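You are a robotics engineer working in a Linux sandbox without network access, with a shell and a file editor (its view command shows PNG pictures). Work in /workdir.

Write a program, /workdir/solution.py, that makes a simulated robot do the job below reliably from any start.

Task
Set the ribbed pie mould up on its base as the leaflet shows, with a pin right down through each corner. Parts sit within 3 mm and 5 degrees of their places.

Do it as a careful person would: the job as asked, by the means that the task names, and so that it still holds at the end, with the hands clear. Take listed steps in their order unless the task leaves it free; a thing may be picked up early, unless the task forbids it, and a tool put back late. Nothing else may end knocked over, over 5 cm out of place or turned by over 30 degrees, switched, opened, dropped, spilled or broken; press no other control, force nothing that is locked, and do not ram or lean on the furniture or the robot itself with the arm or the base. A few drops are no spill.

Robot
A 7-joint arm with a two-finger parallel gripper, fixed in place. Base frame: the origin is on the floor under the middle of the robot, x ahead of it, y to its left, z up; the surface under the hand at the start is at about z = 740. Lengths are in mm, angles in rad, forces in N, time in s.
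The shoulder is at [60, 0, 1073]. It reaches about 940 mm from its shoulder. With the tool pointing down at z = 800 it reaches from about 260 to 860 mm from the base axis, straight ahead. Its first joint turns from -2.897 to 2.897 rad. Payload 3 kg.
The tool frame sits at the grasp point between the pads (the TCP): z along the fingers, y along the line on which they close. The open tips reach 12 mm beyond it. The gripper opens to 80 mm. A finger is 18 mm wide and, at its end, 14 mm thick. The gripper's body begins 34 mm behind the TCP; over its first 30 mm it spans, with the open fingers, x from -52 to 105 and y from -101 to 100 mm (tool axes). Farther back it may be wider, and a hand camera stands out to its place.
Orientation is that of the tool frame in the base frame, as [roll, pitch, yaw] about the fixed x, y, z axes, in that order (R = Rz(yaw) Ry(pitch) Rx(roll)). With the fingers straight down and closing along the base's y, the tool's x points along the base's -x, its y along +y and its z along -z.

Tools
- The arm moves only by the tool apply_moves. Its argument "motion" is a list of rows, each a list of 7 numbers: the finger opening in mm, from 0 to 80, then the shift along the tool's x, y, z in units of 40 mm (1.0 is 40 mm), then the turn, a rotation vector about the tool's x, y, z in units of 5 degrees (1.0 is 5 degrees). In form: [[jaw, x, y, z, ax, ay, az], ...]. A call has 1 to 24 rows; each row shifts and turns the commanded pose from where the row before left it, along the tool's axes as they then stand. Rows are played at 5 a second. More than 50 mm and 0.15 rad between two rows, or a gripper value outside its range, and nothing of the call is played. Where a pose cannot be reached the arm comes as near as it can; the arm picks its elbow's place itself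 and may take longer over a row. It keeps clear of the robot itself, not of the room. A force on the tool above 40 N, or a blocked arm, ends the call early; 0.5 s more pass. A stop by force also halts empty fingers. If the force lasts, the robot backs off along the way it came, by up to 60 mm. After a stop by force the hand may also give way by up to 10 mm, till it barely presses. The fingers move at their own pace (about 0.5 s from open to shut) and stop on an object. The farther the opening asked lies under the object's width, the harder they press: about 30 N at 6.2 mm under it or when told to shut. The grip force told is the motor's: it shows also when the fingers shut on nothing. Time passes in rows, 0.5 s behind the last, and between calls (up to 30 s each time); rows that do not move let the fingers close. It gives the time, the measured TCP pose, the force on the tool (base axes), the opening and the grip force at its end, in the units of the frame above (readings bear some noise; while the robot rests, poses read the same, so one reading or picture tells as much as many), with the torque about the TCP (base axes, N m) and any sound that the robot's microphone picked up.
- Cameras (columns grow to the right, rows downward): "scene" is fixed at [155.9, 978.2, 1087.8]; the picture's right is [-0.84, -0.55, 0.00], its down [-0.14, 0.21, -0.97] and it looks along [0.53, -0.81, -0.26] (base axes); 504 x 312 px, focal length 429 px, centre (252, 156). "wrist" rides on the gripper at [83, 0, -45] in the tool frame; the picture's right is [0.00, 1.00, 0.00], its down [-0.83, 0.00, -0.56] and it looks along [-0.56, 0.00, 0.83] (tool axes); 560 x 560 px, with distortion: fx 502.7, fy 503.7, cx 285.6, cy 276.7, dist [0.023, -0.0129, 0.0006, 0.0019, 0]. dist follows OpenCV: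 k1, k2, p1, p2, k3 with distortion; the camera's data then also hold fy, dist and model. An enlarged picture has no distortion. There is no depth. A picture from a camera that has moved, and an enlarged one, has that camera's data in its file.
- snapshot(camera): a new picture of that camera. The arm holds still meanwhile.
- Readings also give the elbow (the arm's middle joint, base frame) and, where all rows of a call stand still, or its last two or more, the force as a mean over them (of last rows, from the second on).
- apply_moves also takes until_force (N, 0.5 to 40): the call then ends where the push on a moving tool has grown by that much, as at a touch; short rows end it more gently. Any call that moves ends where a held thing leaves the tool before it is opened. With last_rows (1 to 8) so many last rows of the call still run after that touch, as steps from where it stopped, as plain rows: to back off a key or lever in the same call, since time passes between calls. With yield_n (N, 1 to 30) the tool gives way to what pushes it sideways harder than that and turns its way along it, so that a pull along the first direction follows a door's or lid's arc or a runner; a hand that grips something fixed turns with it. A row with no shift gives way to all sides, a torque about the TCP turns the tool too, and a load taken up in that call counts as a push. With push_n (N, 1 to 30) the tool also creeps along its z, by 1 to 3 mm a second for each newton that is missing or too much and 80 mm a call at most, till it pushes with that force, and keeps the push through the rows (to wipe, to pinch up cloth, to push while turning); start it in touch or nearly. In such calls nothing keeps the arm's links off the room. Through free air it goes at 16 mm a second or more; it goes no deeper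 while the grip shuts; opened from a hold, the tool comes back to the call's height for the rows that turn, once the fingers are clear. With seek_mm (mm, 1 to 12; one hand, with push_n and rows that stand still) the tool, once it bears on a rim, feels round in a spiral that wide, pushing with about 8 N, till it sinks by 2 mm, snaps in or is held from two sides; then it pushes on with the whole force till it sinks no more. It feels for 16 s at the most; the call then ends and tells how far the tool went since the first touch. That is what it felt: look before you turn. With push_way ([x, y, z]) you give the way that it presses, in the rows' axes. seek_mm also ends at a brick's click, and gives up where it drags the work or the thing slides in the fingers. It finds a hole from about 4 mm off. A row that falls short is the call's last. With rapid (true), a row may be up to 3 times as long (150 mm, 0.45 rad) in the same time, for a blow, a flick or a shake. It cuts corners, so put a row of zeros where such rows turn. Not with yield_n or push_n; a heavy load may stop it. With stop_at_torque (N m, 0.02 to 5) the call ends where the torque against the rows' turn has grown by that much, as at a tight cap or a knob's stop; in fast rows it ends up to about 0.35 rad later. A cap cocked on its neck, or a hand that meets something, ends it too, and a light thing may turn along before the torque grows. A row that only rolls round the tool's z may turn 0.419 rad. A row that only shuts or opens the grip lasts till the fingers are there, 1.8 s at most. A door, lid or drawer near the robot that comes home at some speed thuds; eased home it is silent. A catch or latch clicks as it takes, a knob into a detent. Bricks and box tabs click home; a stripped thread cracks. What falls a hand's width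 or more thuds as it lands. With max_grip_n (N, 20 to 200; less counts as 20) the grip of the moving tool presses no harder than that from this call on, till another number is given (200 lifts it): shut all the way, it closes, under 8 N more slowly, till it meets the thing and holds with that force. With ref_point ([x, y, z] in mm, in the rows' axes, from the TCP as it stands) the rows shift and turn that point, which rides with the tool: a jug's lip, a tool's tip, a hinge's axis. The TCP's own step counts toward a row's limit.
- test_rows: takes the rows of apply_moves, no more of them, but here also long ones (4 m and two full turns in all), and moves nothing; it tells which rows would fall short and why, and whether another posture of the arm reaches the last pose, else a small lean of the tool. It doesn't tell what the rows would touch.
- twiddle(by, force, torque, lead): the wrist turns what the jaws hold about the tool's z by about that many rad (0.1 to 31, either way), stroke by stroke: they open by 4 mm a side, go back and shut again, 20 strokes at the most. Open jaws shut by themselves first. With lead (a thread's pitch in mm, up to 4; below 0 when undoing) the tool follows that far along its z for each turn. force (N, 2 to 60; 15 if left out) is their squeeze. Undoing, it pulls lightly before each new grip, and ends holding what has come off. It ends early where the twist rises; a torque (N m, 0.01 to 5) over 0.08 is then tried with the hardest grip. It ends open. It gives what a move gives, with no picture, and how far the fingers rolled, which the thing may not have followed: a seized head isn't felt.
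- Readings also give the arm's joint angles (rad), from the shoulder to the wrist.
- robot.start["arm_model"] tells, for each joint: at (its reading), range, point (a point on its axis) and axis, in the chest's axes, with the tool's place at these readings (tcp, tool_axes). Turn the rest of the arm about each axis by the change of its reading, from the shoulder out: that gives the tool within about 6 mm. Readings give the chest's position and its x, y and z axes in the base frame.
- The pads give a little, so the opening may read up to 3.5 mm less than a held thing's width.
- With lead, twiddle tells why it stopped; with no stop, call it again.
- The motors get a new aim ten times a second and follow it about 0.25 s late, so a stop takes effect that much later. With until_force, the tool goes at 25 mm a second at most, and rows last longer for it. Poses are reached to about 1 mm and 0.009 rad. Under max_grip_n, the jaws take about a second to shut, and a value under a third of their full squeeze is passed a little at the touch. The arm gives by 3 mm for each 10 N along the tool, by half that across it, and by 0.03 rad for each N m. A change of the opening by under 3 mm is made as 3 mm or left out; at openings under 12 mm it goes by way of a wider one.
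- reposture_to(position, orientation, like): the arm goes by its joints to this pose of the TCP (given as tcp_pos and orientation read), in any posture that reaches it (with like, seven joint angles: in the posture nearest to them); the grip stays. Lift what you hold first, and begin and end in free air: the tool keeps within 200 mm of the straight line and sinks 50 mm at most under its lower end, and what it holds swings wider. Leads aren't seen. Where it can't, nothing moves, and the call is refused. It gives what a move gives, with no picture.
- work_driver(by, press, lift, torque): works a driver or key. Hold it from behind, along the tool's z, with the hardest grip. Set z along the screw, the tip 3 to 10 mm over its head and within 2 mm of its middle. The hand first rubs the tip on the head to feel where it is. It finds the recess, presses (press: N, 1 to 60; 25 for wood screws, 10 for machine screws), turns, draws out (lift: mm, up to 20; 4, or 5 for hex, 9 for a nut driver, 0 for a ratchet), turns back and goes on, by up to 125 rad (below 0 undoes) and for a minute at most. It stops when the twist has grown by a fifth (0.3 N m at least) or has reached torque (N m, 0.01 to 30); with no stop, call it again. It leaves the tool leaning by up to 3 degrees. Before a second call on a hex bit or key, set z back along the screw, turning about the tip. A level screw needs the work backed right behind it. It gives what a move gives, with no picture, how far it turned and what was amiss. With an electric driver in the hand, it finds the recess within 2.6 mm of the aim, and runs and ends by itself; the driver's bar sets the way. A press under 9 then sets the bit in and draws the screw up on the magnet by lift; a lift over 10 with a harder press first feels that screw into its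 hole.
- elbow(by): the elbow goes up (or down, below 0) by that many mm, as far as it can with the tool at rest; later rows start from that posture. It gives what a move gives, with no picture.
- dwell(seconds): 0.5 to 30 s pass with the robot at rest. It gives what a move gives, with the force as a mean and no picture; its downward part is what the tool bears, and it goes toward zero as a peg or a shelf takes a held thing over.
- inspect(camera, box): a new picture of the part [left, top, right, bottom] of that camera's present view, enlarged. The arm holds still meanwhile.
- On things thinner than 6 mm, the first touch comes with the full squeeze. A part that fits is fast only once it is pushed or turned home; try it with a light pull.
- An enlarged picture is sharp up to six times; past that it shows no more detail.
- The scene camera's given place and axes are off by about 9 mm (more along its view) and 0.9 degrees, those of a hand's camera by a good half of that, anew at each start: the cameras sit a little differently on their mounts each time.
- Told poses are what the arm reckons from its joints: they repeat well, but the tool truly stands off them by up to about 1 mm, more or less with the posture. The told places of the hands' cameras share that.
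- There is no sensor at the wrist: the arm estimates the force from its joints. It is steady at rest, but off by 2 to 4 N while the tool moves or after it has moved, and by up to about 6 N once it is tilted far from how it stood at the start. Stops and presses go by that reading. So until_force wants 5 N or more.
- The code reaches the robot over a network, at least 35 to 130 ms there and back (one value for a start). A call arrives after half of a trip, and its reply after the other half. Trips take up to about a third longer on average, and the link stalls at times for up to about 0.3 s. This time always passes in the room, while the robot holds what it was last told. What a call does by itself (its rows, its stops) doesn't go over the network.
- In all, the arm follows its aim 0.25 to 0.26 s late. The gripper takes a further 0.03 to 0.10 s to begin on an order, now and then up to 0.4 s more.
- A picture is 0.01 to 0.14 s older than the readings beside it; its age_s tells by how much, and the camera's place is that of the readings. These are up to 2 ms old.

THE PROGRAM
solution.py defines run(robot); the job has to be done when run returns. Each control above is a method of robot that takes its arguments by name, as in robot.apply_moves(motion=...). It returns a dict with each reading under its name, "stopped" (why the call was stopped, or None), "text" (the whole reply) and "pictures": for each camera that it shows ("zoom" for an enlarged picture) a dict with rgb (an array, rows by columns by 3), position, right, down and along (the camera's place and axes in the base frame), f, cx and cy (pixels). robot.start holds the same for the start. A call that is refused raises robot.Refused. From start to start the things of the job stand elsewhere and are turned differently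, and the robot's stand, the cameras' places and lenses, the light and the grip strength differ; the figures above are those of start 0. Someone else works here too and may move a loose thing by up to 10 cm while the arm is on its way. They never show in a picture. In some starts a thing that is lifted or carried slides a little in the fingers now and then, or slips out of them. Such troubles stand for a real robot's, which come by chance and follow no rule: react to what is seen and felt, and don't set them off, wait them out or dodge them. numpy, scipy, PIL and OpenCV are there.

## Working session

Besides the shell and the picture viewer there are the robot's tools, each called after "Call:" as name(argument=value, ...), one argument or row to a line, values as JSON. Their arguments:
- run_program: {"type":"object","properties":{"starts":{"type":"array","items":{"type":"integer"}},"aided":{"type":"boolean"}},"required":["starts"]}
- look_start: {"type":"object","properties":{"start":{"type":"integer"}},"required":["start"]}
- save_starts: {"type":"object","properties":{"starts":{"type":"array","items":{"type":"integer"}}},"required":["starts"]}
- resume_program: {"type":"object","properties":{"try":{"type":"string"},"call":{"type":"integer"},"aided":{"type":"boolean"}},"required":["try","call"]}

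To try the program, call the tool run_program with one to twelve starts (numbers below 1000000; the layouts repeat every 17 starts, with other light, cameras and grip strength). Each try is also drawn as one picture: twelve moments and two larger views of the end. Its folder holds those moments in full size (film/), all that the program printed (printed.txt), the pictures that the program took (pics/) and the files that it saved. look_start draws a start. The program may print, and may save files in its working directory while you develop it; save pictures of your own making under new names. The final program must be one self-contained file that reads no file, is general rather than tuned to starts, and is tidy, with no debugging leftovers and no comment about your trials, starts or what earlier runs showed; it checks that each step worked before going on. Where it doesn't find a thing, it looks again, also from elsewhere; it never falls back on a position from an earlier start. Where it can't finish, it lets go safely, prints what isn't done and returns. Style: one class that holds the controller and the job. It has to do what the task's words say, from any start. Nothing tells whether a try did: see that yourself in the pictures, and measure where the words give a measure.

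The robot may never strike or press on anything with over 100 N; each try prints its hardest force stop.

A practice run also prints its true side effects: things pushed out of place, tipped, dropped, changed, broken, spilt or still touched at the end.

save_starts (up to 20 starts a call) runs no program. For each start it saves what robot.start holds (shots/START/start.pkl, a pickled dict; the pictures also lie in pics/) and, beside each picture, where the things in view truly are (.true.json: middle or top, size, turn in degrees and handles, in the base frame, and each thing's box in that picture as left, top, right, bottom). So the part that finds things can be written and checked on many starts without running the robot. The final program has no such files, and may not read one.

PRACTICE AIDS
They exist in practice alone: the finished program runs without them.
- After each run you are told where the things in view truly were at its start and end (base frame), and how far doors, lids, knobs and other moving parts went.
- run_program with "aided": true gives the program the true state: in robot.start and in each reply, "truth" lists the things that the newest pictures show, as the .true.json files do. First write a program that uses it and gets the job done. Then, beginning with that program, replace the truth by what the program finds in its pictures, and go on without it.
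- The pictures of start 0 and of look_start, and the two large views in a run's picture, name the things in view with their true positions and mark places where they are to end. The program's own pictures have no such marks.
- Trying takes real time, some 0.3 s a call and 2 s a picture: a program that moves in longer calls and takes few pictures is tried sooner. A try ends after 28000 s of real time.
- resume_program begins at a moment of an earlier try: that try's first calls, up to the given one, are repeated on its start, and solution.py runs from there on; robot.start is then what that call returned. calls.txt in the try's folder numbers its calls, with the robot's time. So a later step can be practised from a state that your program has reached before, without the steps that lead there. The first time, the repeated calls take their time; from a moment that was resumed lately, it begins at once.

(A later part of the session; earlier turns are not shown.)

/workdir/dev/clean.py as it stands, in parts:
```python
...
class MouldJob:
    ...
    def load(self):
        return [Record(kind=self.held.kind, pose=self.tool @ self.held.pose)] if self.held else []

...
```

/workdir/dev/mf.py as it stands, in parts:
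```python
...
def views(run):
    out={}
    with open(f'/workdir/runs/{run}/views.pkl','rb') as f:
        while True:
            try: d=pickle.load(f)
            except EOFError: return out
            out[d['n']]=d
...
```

```bash
cd /workdir && grep -n -B16 "! .*did not close" runs/040_start0/trace.txt | cut -c1-210 | head -24; grep -n "above 40\|40 N\|over 40" runs/040_start8/trace.txt | head; grep -n "STOP" runs/040_start8/trace.txt | grep -v "changed by as" | cut -c1-250
```

```text
155-  #93 t198.7 travel<reach rows 24 [362.1, 345.1, 836.0] F [-0.4, 0.4, -0.8] op 44.4 q [1.6, 0.3, -0.7, 2.6, 0.2, 0.3, -0.7]  
156-  #94 t200.1 travel<reach rows 4 [359.6, 345.8, 816.9] F [0.3, 0.6, -0.1] op 44.4 q [1.7, 0.4, -0.7, 2.6, 0.3, 0.3, -0.5]  
157-  #95 t202.8 glide<touch_down rows 6 [360.0, 346.1, 766.2] F [-1.6, 2.3, -1.2] op 44.4 q [1.5, 0.5, -0.5, 2.5, 0.4, 0.2, -0.5]  
158-  #96 t205.3 glide<touch_down rows 16 [359.7, 346.1, 758.5] F [-2.7, 1.9, -0.9] op 44.4 q [1.5, 0.5, -0.5, 2.5, 0.4, 0.2, -0.5] STOP stopped in row 10: the force on the tool changed by as much  
159-  #97 t206.2 glide<rise rows 1 [359.7, 346.2, 758.4] F [-2.9, 2.0, -0.9] op 44.4 q [1.5, 0.5, -0.5, 2.5, 0.4, 0.2, -0.5]  
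160-  #98 t211.6 glide<meet_edge rows 24 [402.1, 329.9, 759.6] F [0.2, 1.8, -1.3] op 44.4 q [1.4, 0.5, -0.5, 2.5, 0.4, 0.2, -0.6]  
161-  #99 t215.1 glide<meet_edge rows 17 [423.1, 321.8, 760.0] F [-3.0, 2.1, 0.3] op 44.9 q [1.3, 0.5, -0.4, 2.4, 0.4, 0.2, -0.7] STOP stopped in row 14: the force on the tool changed by as much  
162-  #100 t215.9 glide<raise_wall rows 1 [421.6, 322.5, 759.9] F [-1.6, 0.9, 0.2] op 44.4 q [1.3, 0.5, -0.4, 2.4, 0.4, 0.2, -0.7]  
163-  #101 t217.5 glide<rise rows 5 [421.1, 323.1, 758.4] F [-1.0, 0.2, 0.6] op 44.4 q [1.3, 0.6, -0.4, 2.4, 0.4, 0.2, -0.7] STOP stopped in row 5: the force on the tool changed by as much a 
164-  #102 t218.3 glide<rise rows 1 [421.1, 323.1, 758.4] F [-1.1, 0.3, 0.9] op 44.4 q [1.3, 0.6, -0.4, 2.4, 0.4, 0.2, -0.7]  
165-> swing_up    
166-  #103 t219.9 glide<meet_edge rows 24 [423.9, 321.2, 759.0] F [0.6, 1.0, 0.8] op 47.4 q [1.3, 0.5, -0.4, 2.4, 0.4, 0.2, -0.7] STOP stopped in row 4: the force on the tool changed by as much a 
167-  #104 t224.3 swing_up<raise_wall rows 19 [442.4, 315.0, 781.7] F [-2.0, 0.4, -1.4] op 43.7 q [1.3, 0.5, -0.5, 2.4, 0.3, 0.2, -0.7]  
168-  #105 t226.6 swing_up<raise_wall rows 8 [447.2, 311.4, 796.0] F [-2.2, 1.6, 0.3] op 43.7 q [1.3, 0.5, -0.5, 2.4, 0.3, 0.2, -0.7]  
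169-  #106 t227.6 glide<raise_wall rows 2 [451.1, 310.7, 793.3] F [-0.7, 2.4, 0.3] op 43.7 q [1.3, 0.5, -0.5, 2.4, 0.3, 0.2, -0.7]  
170-  #107 t229.0 jaws<lift rows 3 [450.8, 310.9, 792.5] F [-0.6, 2.4, 0.1] op 0.0 q [1.3, 0.5, -0.5, 2.4, 0.3, 0.2, -0.7]  
171:! raise_wall: the fingers did not close on the end
172:! stand_up: the fingers did not close on the end
161:  #91 t185.1 glide<touch_down rows 12 [392.0, 52.6, 753.6] F [0.0, -0.5, 1.2] op 79.8 q [0.2, 0.3, -0.0, 2.9, 0.0, -0.0, -1.2] STOP stopped in row 12: the force on the tool passed its limit at 
165:  #95 t189.8 glide<lift rows 3 [392.0, 52.6, 838.5] F [1.1, -1.2, 0.3] op 11.5 q [0.2, -0.1, -0.0, 2.9, -0.0, 0.3, -1.2] STOP stopped in row 3: the held thing left the tool; the commande 
336:  #195 t388.3 glide<touch_down rows 8 [735.6, 258.3, 766.2] F [1.1, -1.1, 1.2] op 0.0 q [0.0, 1.0, 0.4, 1.4, -0.5, 0.9, -2.2] STOP stopped in row 8: the held thing left the tool; the commande 
461:  #264 t525.0 travel<reach rows 7 [613.3, 143.4, 873.7] F [1.6, -0.6, 1.5] op 0.0 q [0.5, 0.4, -0.3, 2.1, 0.2, 0.6, -1.1] STOP stopped in row 7: the held thing left the tool; the commande 
518:  #294 t578.6 glide<lift rows 4 [611.9, 140.6, 832.1] F [0.7, -0.8, -0.5] op 0.0 q [0.3, 0.5, -0.1, 2.1, -0.0, 0.6, -0.9] STOP stopped in row 4: the held thing left the tool; the commande 
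724:  #401 t747.1 glide<lift rows 3 [694.0, 395.7, 876.7] F [0.1, -0.9, -0.4] op 0.0 q [0.5, 0.8, 0.1, 1.3, -0.1, 1.0, -1.1] STOP stopped in row 3: the held thing left the tool; the commande 
```

```bash
cd /workdir && sed -n '494,640p' runs/040_start2/trace.txt | cut -c1-190 | grep -v "fit track_base\|fit track_holder" | sed -n '12,125p'
```

```text
> put_pin
> hover 
  #257 t424.6 travel<reach rows 11 [711.0, 283.8, 925.1] F [0.2, -0.5, 0.8] op 4.4 q [0.2, 0.7, 0.3, 1.5, -0.2, 1.0, -2.6]  
  look v68 #258
   inhand truth-est [1.7, -0.2, -0.1] tilt 0 yaw -0.5
   fit measure_held v68 point_outline sup 0.95 n 39 d [0.0, -0.05, 3.43] [-0.04, 0.0, 0.0] eff 0.2
   fit measure_held v68 point_outline sup 0.95 n 39 d [0.09, -0.07, 0.1] [-0.19, -1.31, 0.0] eff 0.7
  #259 t426.5 glide<put_pin rows 3 [712.7, 282.5, 898.1] F [-0.9, -2.0, 0.3] op 4.4 q [0.2, 0.7, 0.3, 1.5, -0.2, 0.9, -2.5]  
  look v69 #260
   inhand truth-est [0.8, 0.2, -0.2] tilt 1 yaw 0.1
   fit measure_held v69 point_outline sup 0.92 n 39 d [-0.0, -0.06, 3.5] [0.1, 0.0, 0.0] eff 0.2
   fit measure_held v69 point_outline sup 0.93 n 39 d [0.1, -0.07, 0.13] [0.03, -1.6, 0.0] eff 1.0
   fit put_pin v69 mouth_outline sup 0.15 n 87 d [1.07, -0.01, 0.03] [0.0, 0.0, 0.0] eff 0.5
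  #261 t427.9 settle<settle rows 3 [712.3, 283.3, 889.4] F [-1.8, -1.7, -0.7] op 4.4 q [0.2, 0.7, 0.3, 1.5, -0.2, 0.9, -2.5]  
  #262 t429.1 settle<settle rows 3 [712.7, 282.1, 889.7] F [-1.9, -2.3, -0.1] op 4.4 q [0.2, 0.7, 0.3, 1.5, -0.2, 0.9, -2.5]  
  #263 t430.2 settle<settle rows 3 [712.3, 283.1, 890.3] F [-1.9, -0.8, 1.3] op 4.4 q [0.2, 0.7, 0.3, 1.5, -0.2, 0.9, -2.5]  
   settled [[-0.16, -0.13, 0.49]]
   height 67.29 xy [0.3, -0.17]
  #264 t431.9 glide<rise rows 21 [713.0, 283.2, 884.9] F [-1.7, 0.4, 1.4] op 4.4 q [0.2, 0.7, 0.3, 1.5, -0.2, 0.9, -2.5] STOP stopped in row 6: the force on the tool changed by as much a 
   height 61.89 xy [-0.39, -0.31]
  #265 t432.9 glide<rise rows 2 [712.3, 282.9, 894.4] F [0.0, 0.8, -1.2] op 4.4 q [0.2, 0.7, 0.3, 1.5, -0.2, 0.9, -2.5]  
  #266 t433.6 glide<put_pin rows 1 [712.0, 282.7, 897.6] F [0.0, 0.2, -0.7] op 4.4 q [0.2, 0.7, 0.3, 1.5, -0.2, 0.9, -2.5]  
  look v70 #267
   inhand truth-est [1.0, 0.7, 0.2] tilt 1 yaw -0.6
   fit measure_held v70 point_outline sup 0.93 n 39 d [-0.0, -0.05, 4.43] [0.04, 0.0, -0.0] eff 0.3
   fit measure_held v70 point_outline sup 0.94 n 39 d [0.13, -0.06, 0.16] [-0.02, -2.0, -0.0] eff 1.5
   fit put_pin v70 mouth_outline sup 0.19 n 88 d [0.8, -0.28, 0.02] [0.0, 0.0, 0.0] eff 0.3
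  #268 t435.1 settle<settle rows 3 [712.8, 283.5, 891.5] F [-2.0, -0.2, 0.5] op 4.4 q [0.2, 0.7, 0.3, 1.5, -0.2, 0.9, -2.5]  
  #269 t436.2 settle<settle rows 3 [712.7, 283.4, 890.3] F [-0.6, 0.4, 0.5] op 4.4 q [0.2, 0.7, 0.3, 1.5, -0.2, 0.9, -2.5]  
  #270 t437.4 settle<settle rows 3 [712.1, 283.2, 891.4] F [-0.7, 0.0, 0.3] op 4.4 q [0.2, 0.7, 0.3, 1.5, -0.2, 0.9, -2.5]  
  #271 t438.6 settle<settle rows 3 [712.4, 282.6, 890.6] F [-0.3, 0.1, 0.5] op 4.4 q [0.2, 0.7, 0.3, 1.5, -0.3, 0.9, -2.5]  
  #272 t439.7 settle<settle rows 3 [712.5, 283.0, 890.8] F [-0.8, 0.9, 0.7] op 4.4 q [0.2, 0.7, 0.3, 1.6, -0.3, 0.9, -2.5]  
  #273 t440.9 settle<settle rows 3 [712.2, 282.6, 890.9] F [-0.8, 0.2, 1.4] op 4.4 q [0.2, 0.7, 0.3, 1.6, -0.2, 0.9, -2.5]  
   settled [[-0.11, 0.09, 0.08]]
   height 66.88 xy [0.12, 0.38]
  #274 t442.6 glide<rise rows 20 [712.9, 283.3, 885.0] F [-0.5, 0.4, 3.0] op 4.4 q [0.2, 0.7, 0.3, 1.5, -0.3, 0.9, -2.5] STOP stopped in row 5: the force on the tool changed by as much a 
   height 60.98 xy [-0.53, -0.36]
  #275 t443.5 glide<rise rows 2 [712.2, 282.6, 894.4] F [-1.8, -0.8, 1.1] op 4.4 q [0.2, 0.7, 0.3, 1.6, -0.2, 0.9, -2.5]  
  #276 t444.3 glide<put_pin rows 1 [712.7, 283.8, 898.7] F [-1.2, -0.7, 0.8] op 4.4 q [0.2, 0.7, 0.3, 1.5, -0.3, 0.9, -2.5]  
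  look v71 #277
   inhand truth-est [-0.0, 0.1, 0.9] tilt 2 yaw 0.3
   fit measure_held v71 point_outline sup 0.92 n 39 d [0.0, -0.04, 4.44] [0.08, -0.0, 0.0] eff 0.3
   fit measure_held v71 point_outline sup 0.94 n 39 d [0.13, -0.1, 0.17] [0.02, -2.03, 0.0] eff 1.5
   fit put_pin v71 mouth_outline sup 0.19 n 83 d [0.75, -0.33, 0.01] [0.0, 0.0, 0.0] eff 0.3
  #278 t445.8 settle<settle rows 3 [711.6, 283.1, 891.5] F [-1.3, -0.5, 0.0] op 4.4 q [0.2, 0.7, 0.3, 1.6, -0.3, 0.9, -2.5]  
  #279 t446.9 settle<settle rows 3 [712.6, 282.0, 890.8] F [-0.1, -0.3, 0.4] op 4.4 q [0.2, 0.7, 0.3, 1.6, -0.3, 0.9, -2.5]  
  #280 t448.1 settle<settle rows 3 [711.7, 283.7, 890.9] F [-1.1, 0.3, 1.8] op 4.4 q [0.2, 0.7, 0.3, 1.6, -0.3, 0.9, -2.5]  
  #281 t449.2 settle<settle rows 3 [712.6, 282.8, 890.7] F [-2.0, -0.4, 2.3] op 4.4 q [0.2, 0.7, 0.3, 1.5, -0.3, 0.9, -2.5]  
  #282 t450.4 settle<settle rows 3 [711.5, 282.5, 891.2] F [-0.6, 0.3, 1.8] op 4.4 q [0.2, 0.7, 0.3, 1.6, -0.3, 0.9, -2.5]  
  #283 t451.6 settle<settle rows 3 [712.2, 283.0, 890.9] F [-1.6, -0.1, 1.0] op 4.4 q [0.2, 0.7, 0.3, 1.5, -0.3, 0.9, -2.5]  
   settled [[0.02, 0.12, -0.03]]
   height 66.77 xy [-0.04, -0.11]
  #284 t453.2 glide<rise rows 20 [712.7, 283.5, 884.8] F [-1.8, -0.5, 3.4] op 4.4 q [0.2, 0.7, 0.3, 1.5, -0.3, 0.9, -2.5] STOP stopped in row 5: the force on the tool changed by as much a 
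   height 60.67 xy [-0.51, -0.64]
  #285 t454.1 glide<rise rows 2 [712.7, 283.2, 894.6] F [-1.4, 0.4, -0.3] op 4.4 q [0.2, 0.7, 0.3, 1.5, -0.3, 0.9, -2.5]  
! put_pin: the pin did not go down through the corner
> regroup
> check
  #286 t458.1 travel<look_from rows 17 [628.1, 348.2, 1001.0] F [-1.7, -0.7, 0.7] op 4.4 q [0.5, 0.5, 0.1, 1.5, -0.2, 1.3, -0.8]  
  look v72 #287
   inhand truth-est [0.2, -0.5, 1.3] tilt 14 yaw 0.1
   fit seated v72 wall_outline sup 0.53 n 38 d [0.0, 0.37, 0.01] [-0.03, 0.02, -0.52] eff 0.5
   fit seated v72 wall_outline sup 0.49 n 41 d [0.17, 0.1, -0.01] [-0.01, 0.0, -0.02] eff 0.0
   fit seated v72 wall_outline sup 0.69 n 245 d [-0.2, 0.13, 0.02] [-0.03, -0.02, 0.13] eff 0.1
   fit seated v72 wall_outline sup 0.67 n 374 d [0.82, 0.45, -0.05] [0.07, 0.02, 0.11] eff 1.0
   fit ring_at v72 ring_outline sup 0.54 n 62 d [0.04, 0.43, -0.18] [0.0, 0.0, -1.07] eff 0.1
  seat [-0.37, 0.0, 0.01] -0.52 tilt [-0.03, 0.02]
  seat [-0.1, 0.17, -0.01] -0.02 tilt [-0.01, 0.0]
  seat [-0.2, 0.13, 0.02] 0.13 tilt [-0.02, 0.03]
  seat [0.82, 0.45, -0.05] 0.11 tilt [0.02, -0.07]
  seat [0.04, 0.43, -0.18] -1.07 tilt [0.0, 0.0]
  loose [('pin', [685.0, 110.0, 823.0]), ('pin', [676.0, 154.0, 823.0])] fallen [] leaflet True
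> put_pin
> hover 
  #288 t462.4 travel<reach rows 16 [531.4, 294.1, 925.0] F [-1.6, 0.2, 1.5] op 4.4 q [0.3, 0.2, 0.3, 2.2, -0.1, 0.7, -2.4]  
  look v73 #289
   inhand truth-est [0.5, -0.2, 1.0] tilt 2 yaw -0.3
   fit measure_held v73 point_outline sup 0.93 n 39 d [0.0, 0.1, 3.81] [0.02, -0.0, 0.0] eff 0.2
   fit measure_held v73 point_outline sup 0.95 n 39 d [0.12, 0.04, 0.14] [0.0, -1.75, -0.0] eff 1.1
  #290 t464.3 glide<put_pin rows 3 [530.6, 293.1, 898.0] F [-0.7, -0.3, 0.1] op 4.4 q [0.3, 0.3, 0.3, 2.2, -0.2, 0.6, -2.4]  
  look v74 #291
   inhand truth-est [0.5, -0.3, 0.4] tilt 2 yaw 0.2
   fit measure_held v74 point_outline sup 0.94 n 39 d [-0.0, 0.1, 3.95] [0.01, 0.0, -0.0] eff 0.3
   fit measure_held v74 point_outline sup 0.95 n 39 d [0.12, 0.02, 0.14] [-0.02, -1.8, -0.0] eff 1.2
   fit put_pin v74 mouth_outline sup 0.81 n 82 d [1.1, 0.59, 0.02] [0.0, 0.0, 0.0] eff 0.7
  #292 t465.7 settle<settle rows 3 [529.8, 292.8, 890.8] F [-0.7, 0.0, 3.2] op 4.4 q [0.3, 0.3, 0.3, 2.2, -0.2, 0.6, -2.4]  
  #293 t466.9 settle<settle rows 3 [529.3, 292.7, 891.1] F [-0.9, -0.9, 0.7] op 4.4 q [0.3, 0.3, 0.3, 2.2, -0.2, 0.6, -2.4]  
  #294 t468.1 settle<settle rows 3 [528.9, 292.9, 890.3] F [-0.1, -1.5, 0.4] op 4.4 q [0.3, 0.3, 0.3, 2.2, -0.2, 0.6, -2.4]  
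   settled [[-0.21, 0.11, -0.29]]
   height 66.51 xy [0.64, -0.03]
  #295 t472.7 glide<rise rows 20 [529.1, 293.6, 829.9] F [-0.7, -0.4, 0.3] op 4.4 q [0.3, 0.4, 0.2, 2.2, -0.2, 0.5, -2.4]  
   height 6.11 xy [0.47, -0.74]
  #296 t475.9 glide<rise rows 14 [529.4, 293.7, 822.8] F [0.2, -2.4, -0.4] op 4.4 q [0.3, 0.4, 0.2, 2.2, -0.2, 0.5, -2.3] STOP stopped in row 13: the force on the tool changed by as much  
   height -0.99 xy [0.18, -0.86]
  #297 t476.7 glide<rise rows 1 [529.2, 293.5, 823.7] F [0.1, -2.3, -0.6] op 4.4 q [0.3, 0.4, 0.2, 2.2, -0.2, 0.5, -2.3]  
> release
  #298 t478.1 jaws<release rows 3 [529.2, 293.6, 823.7] F [0.2, -2.3, -0.5] op 16.4 q [0.3, 0.4, 0.2, 2.2, -0.2, 0.5, -2.3]  
  #299 t479.4 glide<rise rows 4 [529.3, 293.4, 854.0] F [0.4, -1.1, -0.1] op 16.4 q [0.3, 0.4, 0.2, 2.2, -0.2, 0.5, -2.4]  
  #300 t480.6 glide<rise rows 3 [528.6, 293.4, 903.6] F [1.3, -0.9, 1.5] op 16.4 q [0.3, 0.3, 0.3, 2.2, -0.2, 0.6, -2.4]  
> check
  #301 t484.2 travel<look_from rows 15 [624.5, 294.2, 980.8] F [-1.6, -1.3, 2.0] op 79.7 q [0.4, 0.4, 0.1, 1.7, -0.3, 1.2, -0.9]  
  TRUTH brass ring pin [529.0, 293.0, 787.0] -3.0 2
  look v75 #302
   fit seated v75 wall_outline sup 0.54 n 43 d [-0.23, 0.59, 0.02] [-0.06, 0.01, -0.39] eff 0.7
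   fit seated v75 wall_outline sup 0.58 n 41 d [0.41, -0.16, -0.0] [-0.0, -0.02, -0.65] eff 0.8
   fit seated v75 wall_outline sup 0.62 n 247 d [-0.42, 0.25, 0.01] [-0.03, -0.0, 0.18] eff 0.3
   fit seated v75 wall_outline sup 0.64 n 278 d [0.9, 0.42, 0.07] [-0.05, 0.0, 0.06] eff 1.1
   fit ring_at v75 ring_outline sup 0.64 n 62 d [0.11, 0.29, -0.16] [0.0, 0.0, 1.12] eff 0.1
   fit ring_at v75 ring_outline sup 0.53 n 62 d [0.82, 1.0, -0.08] [0.0, 0.0, -1.39] eff 0.6
  seat [-0.59, -0.23, 0.02] -0.39 tilt [-0.06, 0.01]
  seat [0.16, 0.41, -0.0] -0.65 tilt [-0.0, -0.02]
  seat [-0.42, 0.25, 0.01] 0.18 tilt [-0.0, 0.03]
  seat [0.9, 0.42, 0.07] 0.06 tilt [0.0, 0.05]
  seat [0.11, 0.29, -0.16] 1.12 tilt [0.0, 0.0]
```

```bash
cd /workdir && python - <<'EOF'
import cv2, numpy as np, pickle
vs=[]
with open('runs/040_start2/views.pkl','rb') as f:
    while True:
        try: vs.append(pickle.load(f))
        except EOFError: break
ims=[]
for n in (69,74):
    v=[v for v in vs if v['n']==n][0]; raw=cv2.imdecode(v['png'],1)[...,::-1]; d=cv2.imread(f'runs/040_start2/fit_{n:03d}.jpg')
    ims.append(np.hstack([cv2.resize(x[90:290,190:390],None,fx=2.5,fy=2.5,interpolation=cv2.INTER_CUBIC) for x in (raw,d)]))
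cv2.imwrite('pics/a.png',np.vstack(ims))
EOF
grep -n -A12 "def mouth_outline" dev/p2_fit.py
```

```text
60:def mouth_outline(eye, centre=(0, 0, 0), count=32):
61-    """The top of a tube: its rim, its countersink and its dark bore."""
62-    centre = np.asarray(centre, float)
63-    bore = circle(centre - SINK_DEPTH * EZ, BORE_R, count, 1)
64-    sight = eye - bore[:, 0]
65-    through = bore[:, 0] + sight * SINK_DEPTH / sight[:, 2:] - centre
66-    return np.concatenate([circle(centre, TUBE_R, count), circle(centre, SINK_R, count),
67-                           bore[length(through) < SINK_R - 0.3]])
68-
69-
70-def wall_outline(kind, sunk=0.0):
71-    """A wall's edges, without those in its lowest sunk mm."""
72-    def outline(eye):
```

View /workdir/pics/a.png

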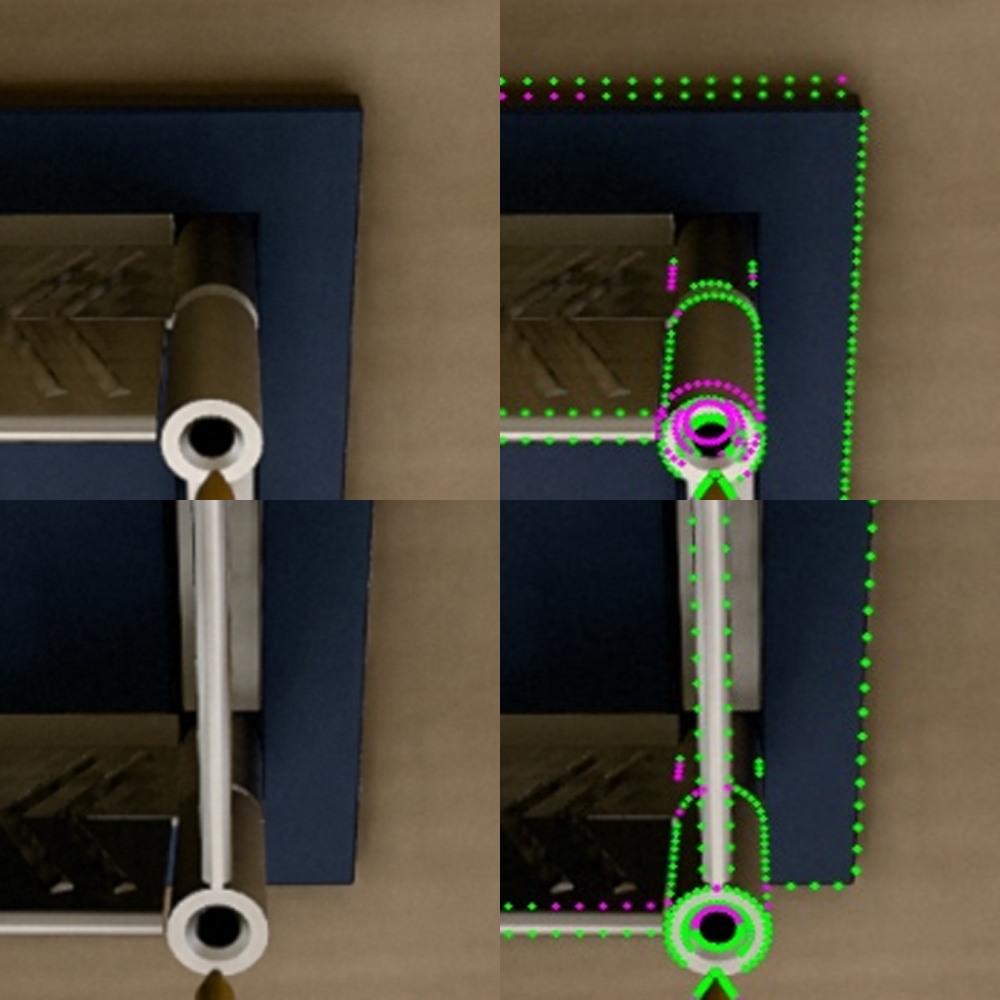

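```bash
cd /workdir && grep "track_base v6[6-9]\|track_base v7[0-4]" runs/040_start2/trace.txt; cat dev/p2_fit.py
```

```text
   fit track_base v68 mould_outline sup 0.82 n 558 d [0.5, 0.42, 0.28] [0.0, 0.0, -0.02] eff 0.2
   fit track_base v68 box_outline sup 0.87 n 89 d [-2.47, 0.01, -0.05] [0.0, 0.0, -0.06] eff 2.7
   fit track_base v69 mould_outline sup 0.80 n 463 d [2.03, -0.12, 0.34] [0.0, 0.0, -0.02] eff 0.7
   fit track_base v69 box_outline sup 0.96 n 78 d [-2.32, 0.07, -0.18] [0.0, 0.0, -0.01] eff 2.5
   fit track_base v70 mould_outline sup 0.82 n 463 d [2.39, -0.11, 0.27] [0.0, 0.0, 0.06] eff 0.8
   fit track_base v70 box_outline sup 0.95 n 77 d [-2.16, 0.05, -0.19] [0.0, 0.0, -0.06] eff 2.2
   fit track_base v71 mould_outline sup 0.80 n 459 d [2.37, 0.05, 0.25] [0.0, 0.0, 0.06] eff 0.8
   fit track_base v71 box_outline sup 0.91 n 77 d [-2.18, 0.04, -0.16] [0.0, 0.0, -0.05] eff 2.2
   fit track_base v72 mould_outline sup 0.88 n 821 d [1.83, -0.26, -0.49] [0.0, 0.0, 0.12] eff 0.9
   fit track_base v72 box_outline sup 0.97 n 127 d [-0.01, 0.12, 0.15] [0.0, 0.0, -0.07] eff 0.1
   fit track_base v73 mould_outline sup 0.88 n 315 d [0.07, 0.13, 0.19] [0.0, 0.0, 0.14] eff 0.1
   fit track_base v73 box_outline sup 0.99 n 25 d [-0.1, 0.09, -0.0] [0.0, 0.0, -0.11] eff 0.0
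   fit track_base v74 mould_outline sup 0.89 n 290 d [0.3, -0.26, 0.1] [0.0, 0.0, 0.1] eff 0.0
   fit track_base v74 box_outline sup 0.99 n 25 d [-0.21, 0.02, -0.01] [0.0, 0.0, -0.04] eff 0.0


# ---------------------------------------------------------------- outlines of the parts
# An outline is a function of the eye's place in the part's frame.  It gives the edges seen from there
# as rows of [point, tangent, way toward the brighter side (zero where that is not known)].

def line(a, b, count, brighter=(0, 0, 0)):
    a, b = np.asarray(a, float), np.asarray(b, float)
    points = a + np.linspace(0, 1, count)[:, None] * (b - a)
    return np.stack(np.broadcast_arrays(points, unit(b - a), np.asarray(brighter, float)), 1)


def circle(centre, radius, count, brighter_outside=0):
    angle = np.arange(count) * 2 * np.pi / count
    out = np.stack([np.cos(angle), np.sin(angle), 0 * angle], 1)
    return np.stack([centre + radius * out, np.cross(EZ, out), brighter_outside * out], 1)


def rod(eye, a, b, radius, count, brighter_outside=0, end_radius=None):
    """The two flanks of a round rod from a to b."""
    a, b = np.asarray(a, float), np.asarray(b, float)
    axis = unit(b - a)
    toward = eye - a - axis * ((eye - a) @ axis)
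    sine = min(radius / length(toward), 0.9)
    flanks = [sine * unit(toward) + s * np.sqrt(1 - sine ** 2) * np.cross(axis, unit(toward)) for s in (-1, 1)]
    end_radius = radius if end_radius is None else end_radius
    return np.concatenate([line(a + radius * n, b + end_radius * n, count, brighter_outside * n) for n in flanks])


def behind_tube(eye, points, x, heights):
    """Which of the points the upright tube at (x, 0) hides from the eye."""
    d, start = eye - points, points[:, :2] - (x, 0)
    a, b = (d[:, :2] ** 2).sum(1) + 1e-9, (start * d[:, :2]).sum(1)
    root = b * b - a * ((start ** 2).sum(1) - (TUBE_R - 0.2) ** 2)
    enter, leave = [(-b + s * np.sqrt(np.maximum(root, 0))) / a for s in (-1, 1)]
    levels = (np.array(heights)[:, None] - points[:, 2]) / (d[:, 2] + 1e-9)
    return (root > 0) & (np.maximum(np.maximum(enter, levels.min(0)), 1e-3) < np.minimum(leave, levels.max(0)))


def behind_plate(kind, eye, points):
    """Which of a wall's own points its plate, bead and foot hide from the eye."""
    cores = (0.7, 0, BEAD_Z), (BEAD_R - 0.6, BEAD_Z - 1.2, BEAD_Z + 1.2), (FOOT_HALF - 0.3, 0, 0.8)
    return np.any([behind_box(eye, points, *box(kind.half - 0.3, *core)) for core in cores], 0)


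def box_outline(half, top, brighter_outside):
    def outline(eye):
        edges = []
        for across, along, reach, run in ((EX, EY, half[0], half[1] - 3), (EY, EX, half[1], half[0] - 3)):
            for out in (across, -across):
                middle = out * reach + EZ * (0 if eye @ out > reach else top)
                edges.append(line(middle - along * run, middle + along * run, int(run / 2), brighter_outside * out))
        return np.concatenate(edges)
    return outline


base_outline = box_outline(BASE_HALF, BASE_TOP, 1)


def mouth_outline(eye, centre=(0, 0, 0), count=32):
    """The top of a tube: its rim, its countersink and its dark bore."""
    centre = np.asarray(centre, float)
    bore = circle(centre - SINK_DEPTH * EZ, BORE_R, count, 1)
    sight = eye - bore[:, 0]
    through = bore[:, 0] + sight * SINK_DEPTH / sight[:, 2:] - centre
    return np.concatenate([circle(centre, TUBE_R, count), circle(centre, SINK_R, count),
                           bore[length(through) < SINK_R - 0.3]])


def wall_outline(kind, sunk=0.0):
    """A wall's edges, without those in its lowest sunk mm."""
    def outline(eye):
        count, run = int(kind.half / 1.5), kind.half - 1
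        edges = np.concatenate(
            [rod(eye, (-run, 0, BEAD_Z), (run, 0, BEAD_Z), BEAD_R, count)]
            + [line((-run, y, FOOT_TOP), (run, y, FOOT_TOP), count) for y in (-FOOT_HALF, FOOT_HALF)]
            + [line((x, -5, FOOT_TOP), (x, 5, FOOT_TOP), 6) for x in (-kind.half, kind.half)])
        low, high = kind.tube
        tubes = []
        for x in (-kind.span, kind.span):
            edges = edges[~behind_tube(eye, edges[:, 0], x, kind.tube)]
            hem = circle(np.array([x, 0, low]), TUBE_R, 32)
            hem = hem[(unit(eye - hem[:, 0]) * (hem[:, 0] - (x, 0, low))).sum(1) > 0.3]
            tubes += [mouth_outline(eye, (x, 0, high)), hem, rod(eye, (x, 0, low + 1), (x, 0, high - 1), TUBE_R, 12)]
        edges = np.concatenate([edges] + tubes)
        return edges[~behind_plate(kind, eye, edges[:, 0]) & (edges[:, 0, 2] >= sunk)]
    return outline


def flat_outline(kind):
    """The edges of a wall that lies with its y up."""
    def outline(eye):
        count, run, (low, high) = int(kind.half / 2.5), kind.half - 1, kind.tube
        free = (high + 2, BEAD_Z - 2) if low == 0 else (2, low - 2)
        edges = [rod(eye, (-run, 0, BEAD_Z), (run, 0, BEAD_Z), BEAD_R, count),
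                 line((-run, FOOT_HALF, FOOT_TOP / 2), (run, FOOT_HALF, FOOT_TOP / 2), 2 * count)]
        for s in (-1, 1):
            edges += [line((s * kind.half, 0, free[0]), (s * kind.half, 0, free[1]), 12),
                      rod(eye, (s * kind.span, 0, low + 1), (s * kind.span, 0, high - 1), TUBE_R, 12)]
            edges += [circle(np.array([s * kind.span, 0, z]), TUBE_R, 16)[1:8] for z in kind.tube]
        return np.concatenate(edges)
    return outline


def mould_outline(parts):
    """The base with the walls among these parts, whose poses are given in its frame."""
    def outline(eye):
        view = Record(pose=pose(eye))
        edges = base_outline(eye)
        pieces = [edges[~behind_things(parts, view, edges[:, 0])]]
        for part in parts:
            if part.kind is not PIN:
                edges = wall_outline(part.kind, BASE_TOP)(apply(inv(part.pose), eye)) @ part.pose[:3, :3].T
                edges[:, 0] += part.pose[:3, 3]
                pieces.append(edges[~behind_things([p for p in parts if p is not part], view, edges[:, 0])])
        return np.concatenate(pieces)
    return outline


def finger_outline(opening):
    """The edges of the fingertips and of the seams behind the pads, in the tool frame."""
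    y = opening / 2
    edges = np.concatenate([edge for s in (-1, 1) for edge in (
        line((8.6, s * (y + 9.43), -5), (8.6, s * (y + 9.43), 5), 10, s * EY),
        line((6.85, s * (y + 1.5), 11.47), (6.85, s * (y + 8.5), 11.47), 8, EZ))])
    return lambda eye: edges


def ring_outline(eye):
    """A pin's ring, seen more or less from its face."""
    angle = np.linspace(-60, 240, 31) * DEG
    out = np.stack([np.cos(angle), 0 * angle, np.sin(angle)], 1)
    tangent = np.cross(EY, out)
    flank = unit(np.cross(tangent, RING_R * out - eye))
    return np.concatenate([np.stack([RING_R * out + WIRE_R * n, tangent, -n], 1) for n in (flank, -flank)])


def point_outline(eye):
    """The lower half of a pin's shaft, and its point."""
    neck, tip = (CONE_LENGTH - PIN_LENGTH) * EZ, (TIP_R - PIN_LENGTH) * EZ
    across = unit(np.cross(EZ, eye - tip))
    out = unit(np.cross(across, eye - tip))
    return np.concatenate([rod(eye, -44 * EZ, neck + 2 * EZ, SHAFT_R, 9, -1), rod(eye, neck, tip, SHAFT_R, 8, -1, TIP_R),
                           line(tip + TIP_R * out - 0.2 * across, tip + TIP_R * out + 0.2 * across, 5, -out)])


def pin_outline(eye):
    return np.concatenate([ring_outline(eye), rod(eye, -14 * EZ, -42 * EZ, SHAFT_R, 15, -1), point_outline(eye)])


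# ---------------------------------------------------------------- fitting outlines to pictures

def tone(view):
    """The picture, smoothed, on a scale where equal steps mean about equal contrast."""
    if not hasattr(view, "tone"):
        view.tone = cv2.GaussianBlur(view.rgb, (0, 0), 0.6) / np.median(view.rgb.mean(2).clip(90, None))
    return view.tone


def find_edges(view, outline, T, reach, paint=tone, others=()):
    """Seeks each edge of the outline in the picture, up to reach mm to either side of where T puts it."""
    eye = view.pose[:3, 3]
    edges = outline(apply(inv(T), eye))
    points = apply(T, edges[:, 0])
    pixels = project(view, points)
    seen = inside(view, pixels, 3)
    if others is not None:
        seen &= ~behind_fingers(view, points) & ~behind_things(others, view, points)
    edges, points, pixels = edges[seen], points[seen], pixels[seen]
    if not len(points):
        return None
    normal = unit(project(view, points + 0.05 * edges[:, 1] @ T[:3, :3].T) - pixels) @ [[0, 1], [-1, 0]]
    polarity = np.sign(((project(view, points + 0.05 * edges[:, 2] @ T[:3, :3].T) - pixels) * normal).sum(1))
    scale = view.f[0] / ((points - eye) @ view.pose[:3, 2])
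    width = np.maximum(reach * scale, 1.5)
    step = max(0.33, width.max() / 40)
    offsets = np.arange(-np.ceil(width.max() / step) - 6, np.ceil(width.max() / step) + 7) * step
    profile = sample(paint(view), pixels[:, None] + normal[:, None] * offsets[:, None])
    slope = gaussian_filter1d(profile, 1.5, axis=1, order=1) / step
    strength = np.where(polarity[:, None] == 0, np.sqrt((slope ** 2).mean(2)), slope.mean(2) * polarity[:, None])
    before, here, after = strength[:, :-2], strength[:, 1:-1], strength[:, 2:]
    away = np.abs(offsets[1:-1]) / width[:, None]
    merit = np.where((here >= before) & (here > after) & (away <= 1), here * (1 - 0.6 * away ** 2), 0)
    at = np.arange(len(points)), merit.argmax(1)
    offset = offsets[1:-1][at[1]] + step * (before[at] - after[at]) / np.minimum(
        2 * (before[at] - 2 * here[at] + after[at]), -1e-9)
    weight = np.where(merit[at] > 0, np.clip((here[at] - 0.012) / 0.04, 0, 1), 0)
    pixels = pixels + normal * np.where(weight > 0, offset, 0)[:, None]
    tangent = normal @ [[0, 1], [-1, 0]]
    lengthwise = np.sqrt(((sample(paint(view), pixels + tangent) - sample(paint(view), pixels - tangent)) ** 2).mean(1))
    weight *= np.clip(2 - 2.5 * lengthwise / np.maximum(here[at], 1e-6) / 2, 0, 1)
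    return Record(view=view, points=edges[:, 0], pixels=pixels, normal=normal, weight=weight, scale=scale, width=width)


def misfit(found, T):
    return ((project(found.view, apply(T, found.points)) - found.pixels) * found.normal).sum(1)


def fit(views, outline, guess, spread, reaches, paint=tone, others=(), play=0.04):
    """Moves the outline from guess onto the edges in the pictures.

    spread tells how far it may be from guess, along and about its own axes; reaches gives the width
    of the search in each round; others are the things that may hide it besides the fingers (None:
    not even those); play is how many mm plain edges may stray.  The result holds the pose, the
    square of its distance from guess in spreads (effort), the outline's points that are in view,
    how well each was found there (hits) and the mean of that (support).
    """
    spread = np.asarray(spread, float)
    free = np.flatnonzero(spread)
    change = np.zeros(6)

    def posed(x):
        return guess @ pose(x[:3], x[3:])

    for reach in reaches:
        found = [f for f in (find_edges(v, outline, posed(change), reach, paint, others) for v in views) if f]
        if not found:
            return Record(pose=guess, points=np.zeros((0, 3)), hits=np.zeros(0), support=0.0, effort=0.0)
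        weight, scale, width = (np.concatenate([getattr(f, k) for f in found]) for k in ("weight", "scale", "width"))
        noise = np.hypot(0.3, play * scale) if paint is tone else np.hypot(0.6, 0.25 * scale)

        def residual(x):
            return np.concatenate([misfit(f, posed(x)) for f in found])

        error = residual(change)
        slopes = np.stack([(residual(change + 1e-4 * np.eye(6)[k]) - error) / 1e-4 for k in free], 1)
        step = np.zeros(len(free))
        for tolerance in (1.0, 0.6, 0.35, 0.25, 0.25):
            miss = (error + slopes @ step) / np.maximum(tolerance * width, noise)
            trust = weight / (1 + miss ** 2) ** 2 / (3 * noise) ** 2
            certainty = slopes.T @ (slopes * trust[:, None]) + np.diag(spread[free] ** -2)
            step = -np.linalg.solve(certainty, slopes.T @ (trust * error) + change[free] / spread[free] ** 2)
        change[free] += step
    hits = weight * (np.abs(residual(change)) < 2 * noise)
    return Record(pose=posed(change), points=np.concatenate([f.points for f in found]), hits=hits,
                  support=hits.mean(), effort=((change[free] / spread[free]) ** 2).sum())


def best_fit(views, outline, guess, changes, *settings, enough=1.0, **options):
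    """Fits from guess and, unless that finds enough support, from these changes of it, which must do clearly better."""
    fits = [fit(views, outline, guess, *settings, **options)]
    if fits[0].support < enough:
        fits += [fit(views, outline, guess @ change, *settings, **options) for change in changes]
    return max(fits, key=lambda found: found.support - 0.03 * min(found.effort, 4) + 0.06 * (found is fits[0]))


def fit_mount(views, base):
    """Finds how the camera sits on the hand from views of the base and the fingers: (mount, base), or None."""
    def unpack(x):
        return pose(x[:3], x[3:6]), shifted(base, x[6:9]) @ upright((0, 0, 0), x[9])

    def residual(x):
        mount, T = unpack(x)
        for view in views:
            view.pose = view.told @ mount
        prior = np.r_[x[:3] / 20, x[3:6] / (2 * DEG), (T[2, 3] - TABLE_Z) / 1.5]
        return np.concatenate([misfit(f, T) * f.weight * 0.5 for f in on_base]
                              + [misfit(f, f.view.tool) * f.weight for f in on_fingers] + [prior])

    def edges(view, outline, guess, spread, reaches, others):
        own = fit([view], outline, guess, spread, reaches, others=others)
        return [find_edges(view, outline, own.pose, reaches[-1], others=others)] if own.support > 0.5 else []

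    x, on_fingers = np.zeros(10), []
    for doubt in (25, 8, 4):
        on_base = [f for view in views for f in edges(
            view, base_outline, unpack(x)[1], (doubt, doubt, 3, 0, 0, 0.02), (doubt, doubt / 2, doubt / 4, 1.5, 1.5), ())]
        if len(on_base) < 4:
            return None
        x = least_squares(residual, x, loss="soft_l1", f_scale=0.4, x_scale="jac").x
        residual(x)
        on_fingers = [f for view in views for f in edges(
            view, finger_outline(view.opening), view.tool, (4, 4, 4, 0.01, 0, 0.01), (4, 2.5, 1.2, 1), None)]
    return unpack(x) if len(on_fingers) > 2 and np.percentile(np.abs(residual(x)), 75) < 0.6 else None
```

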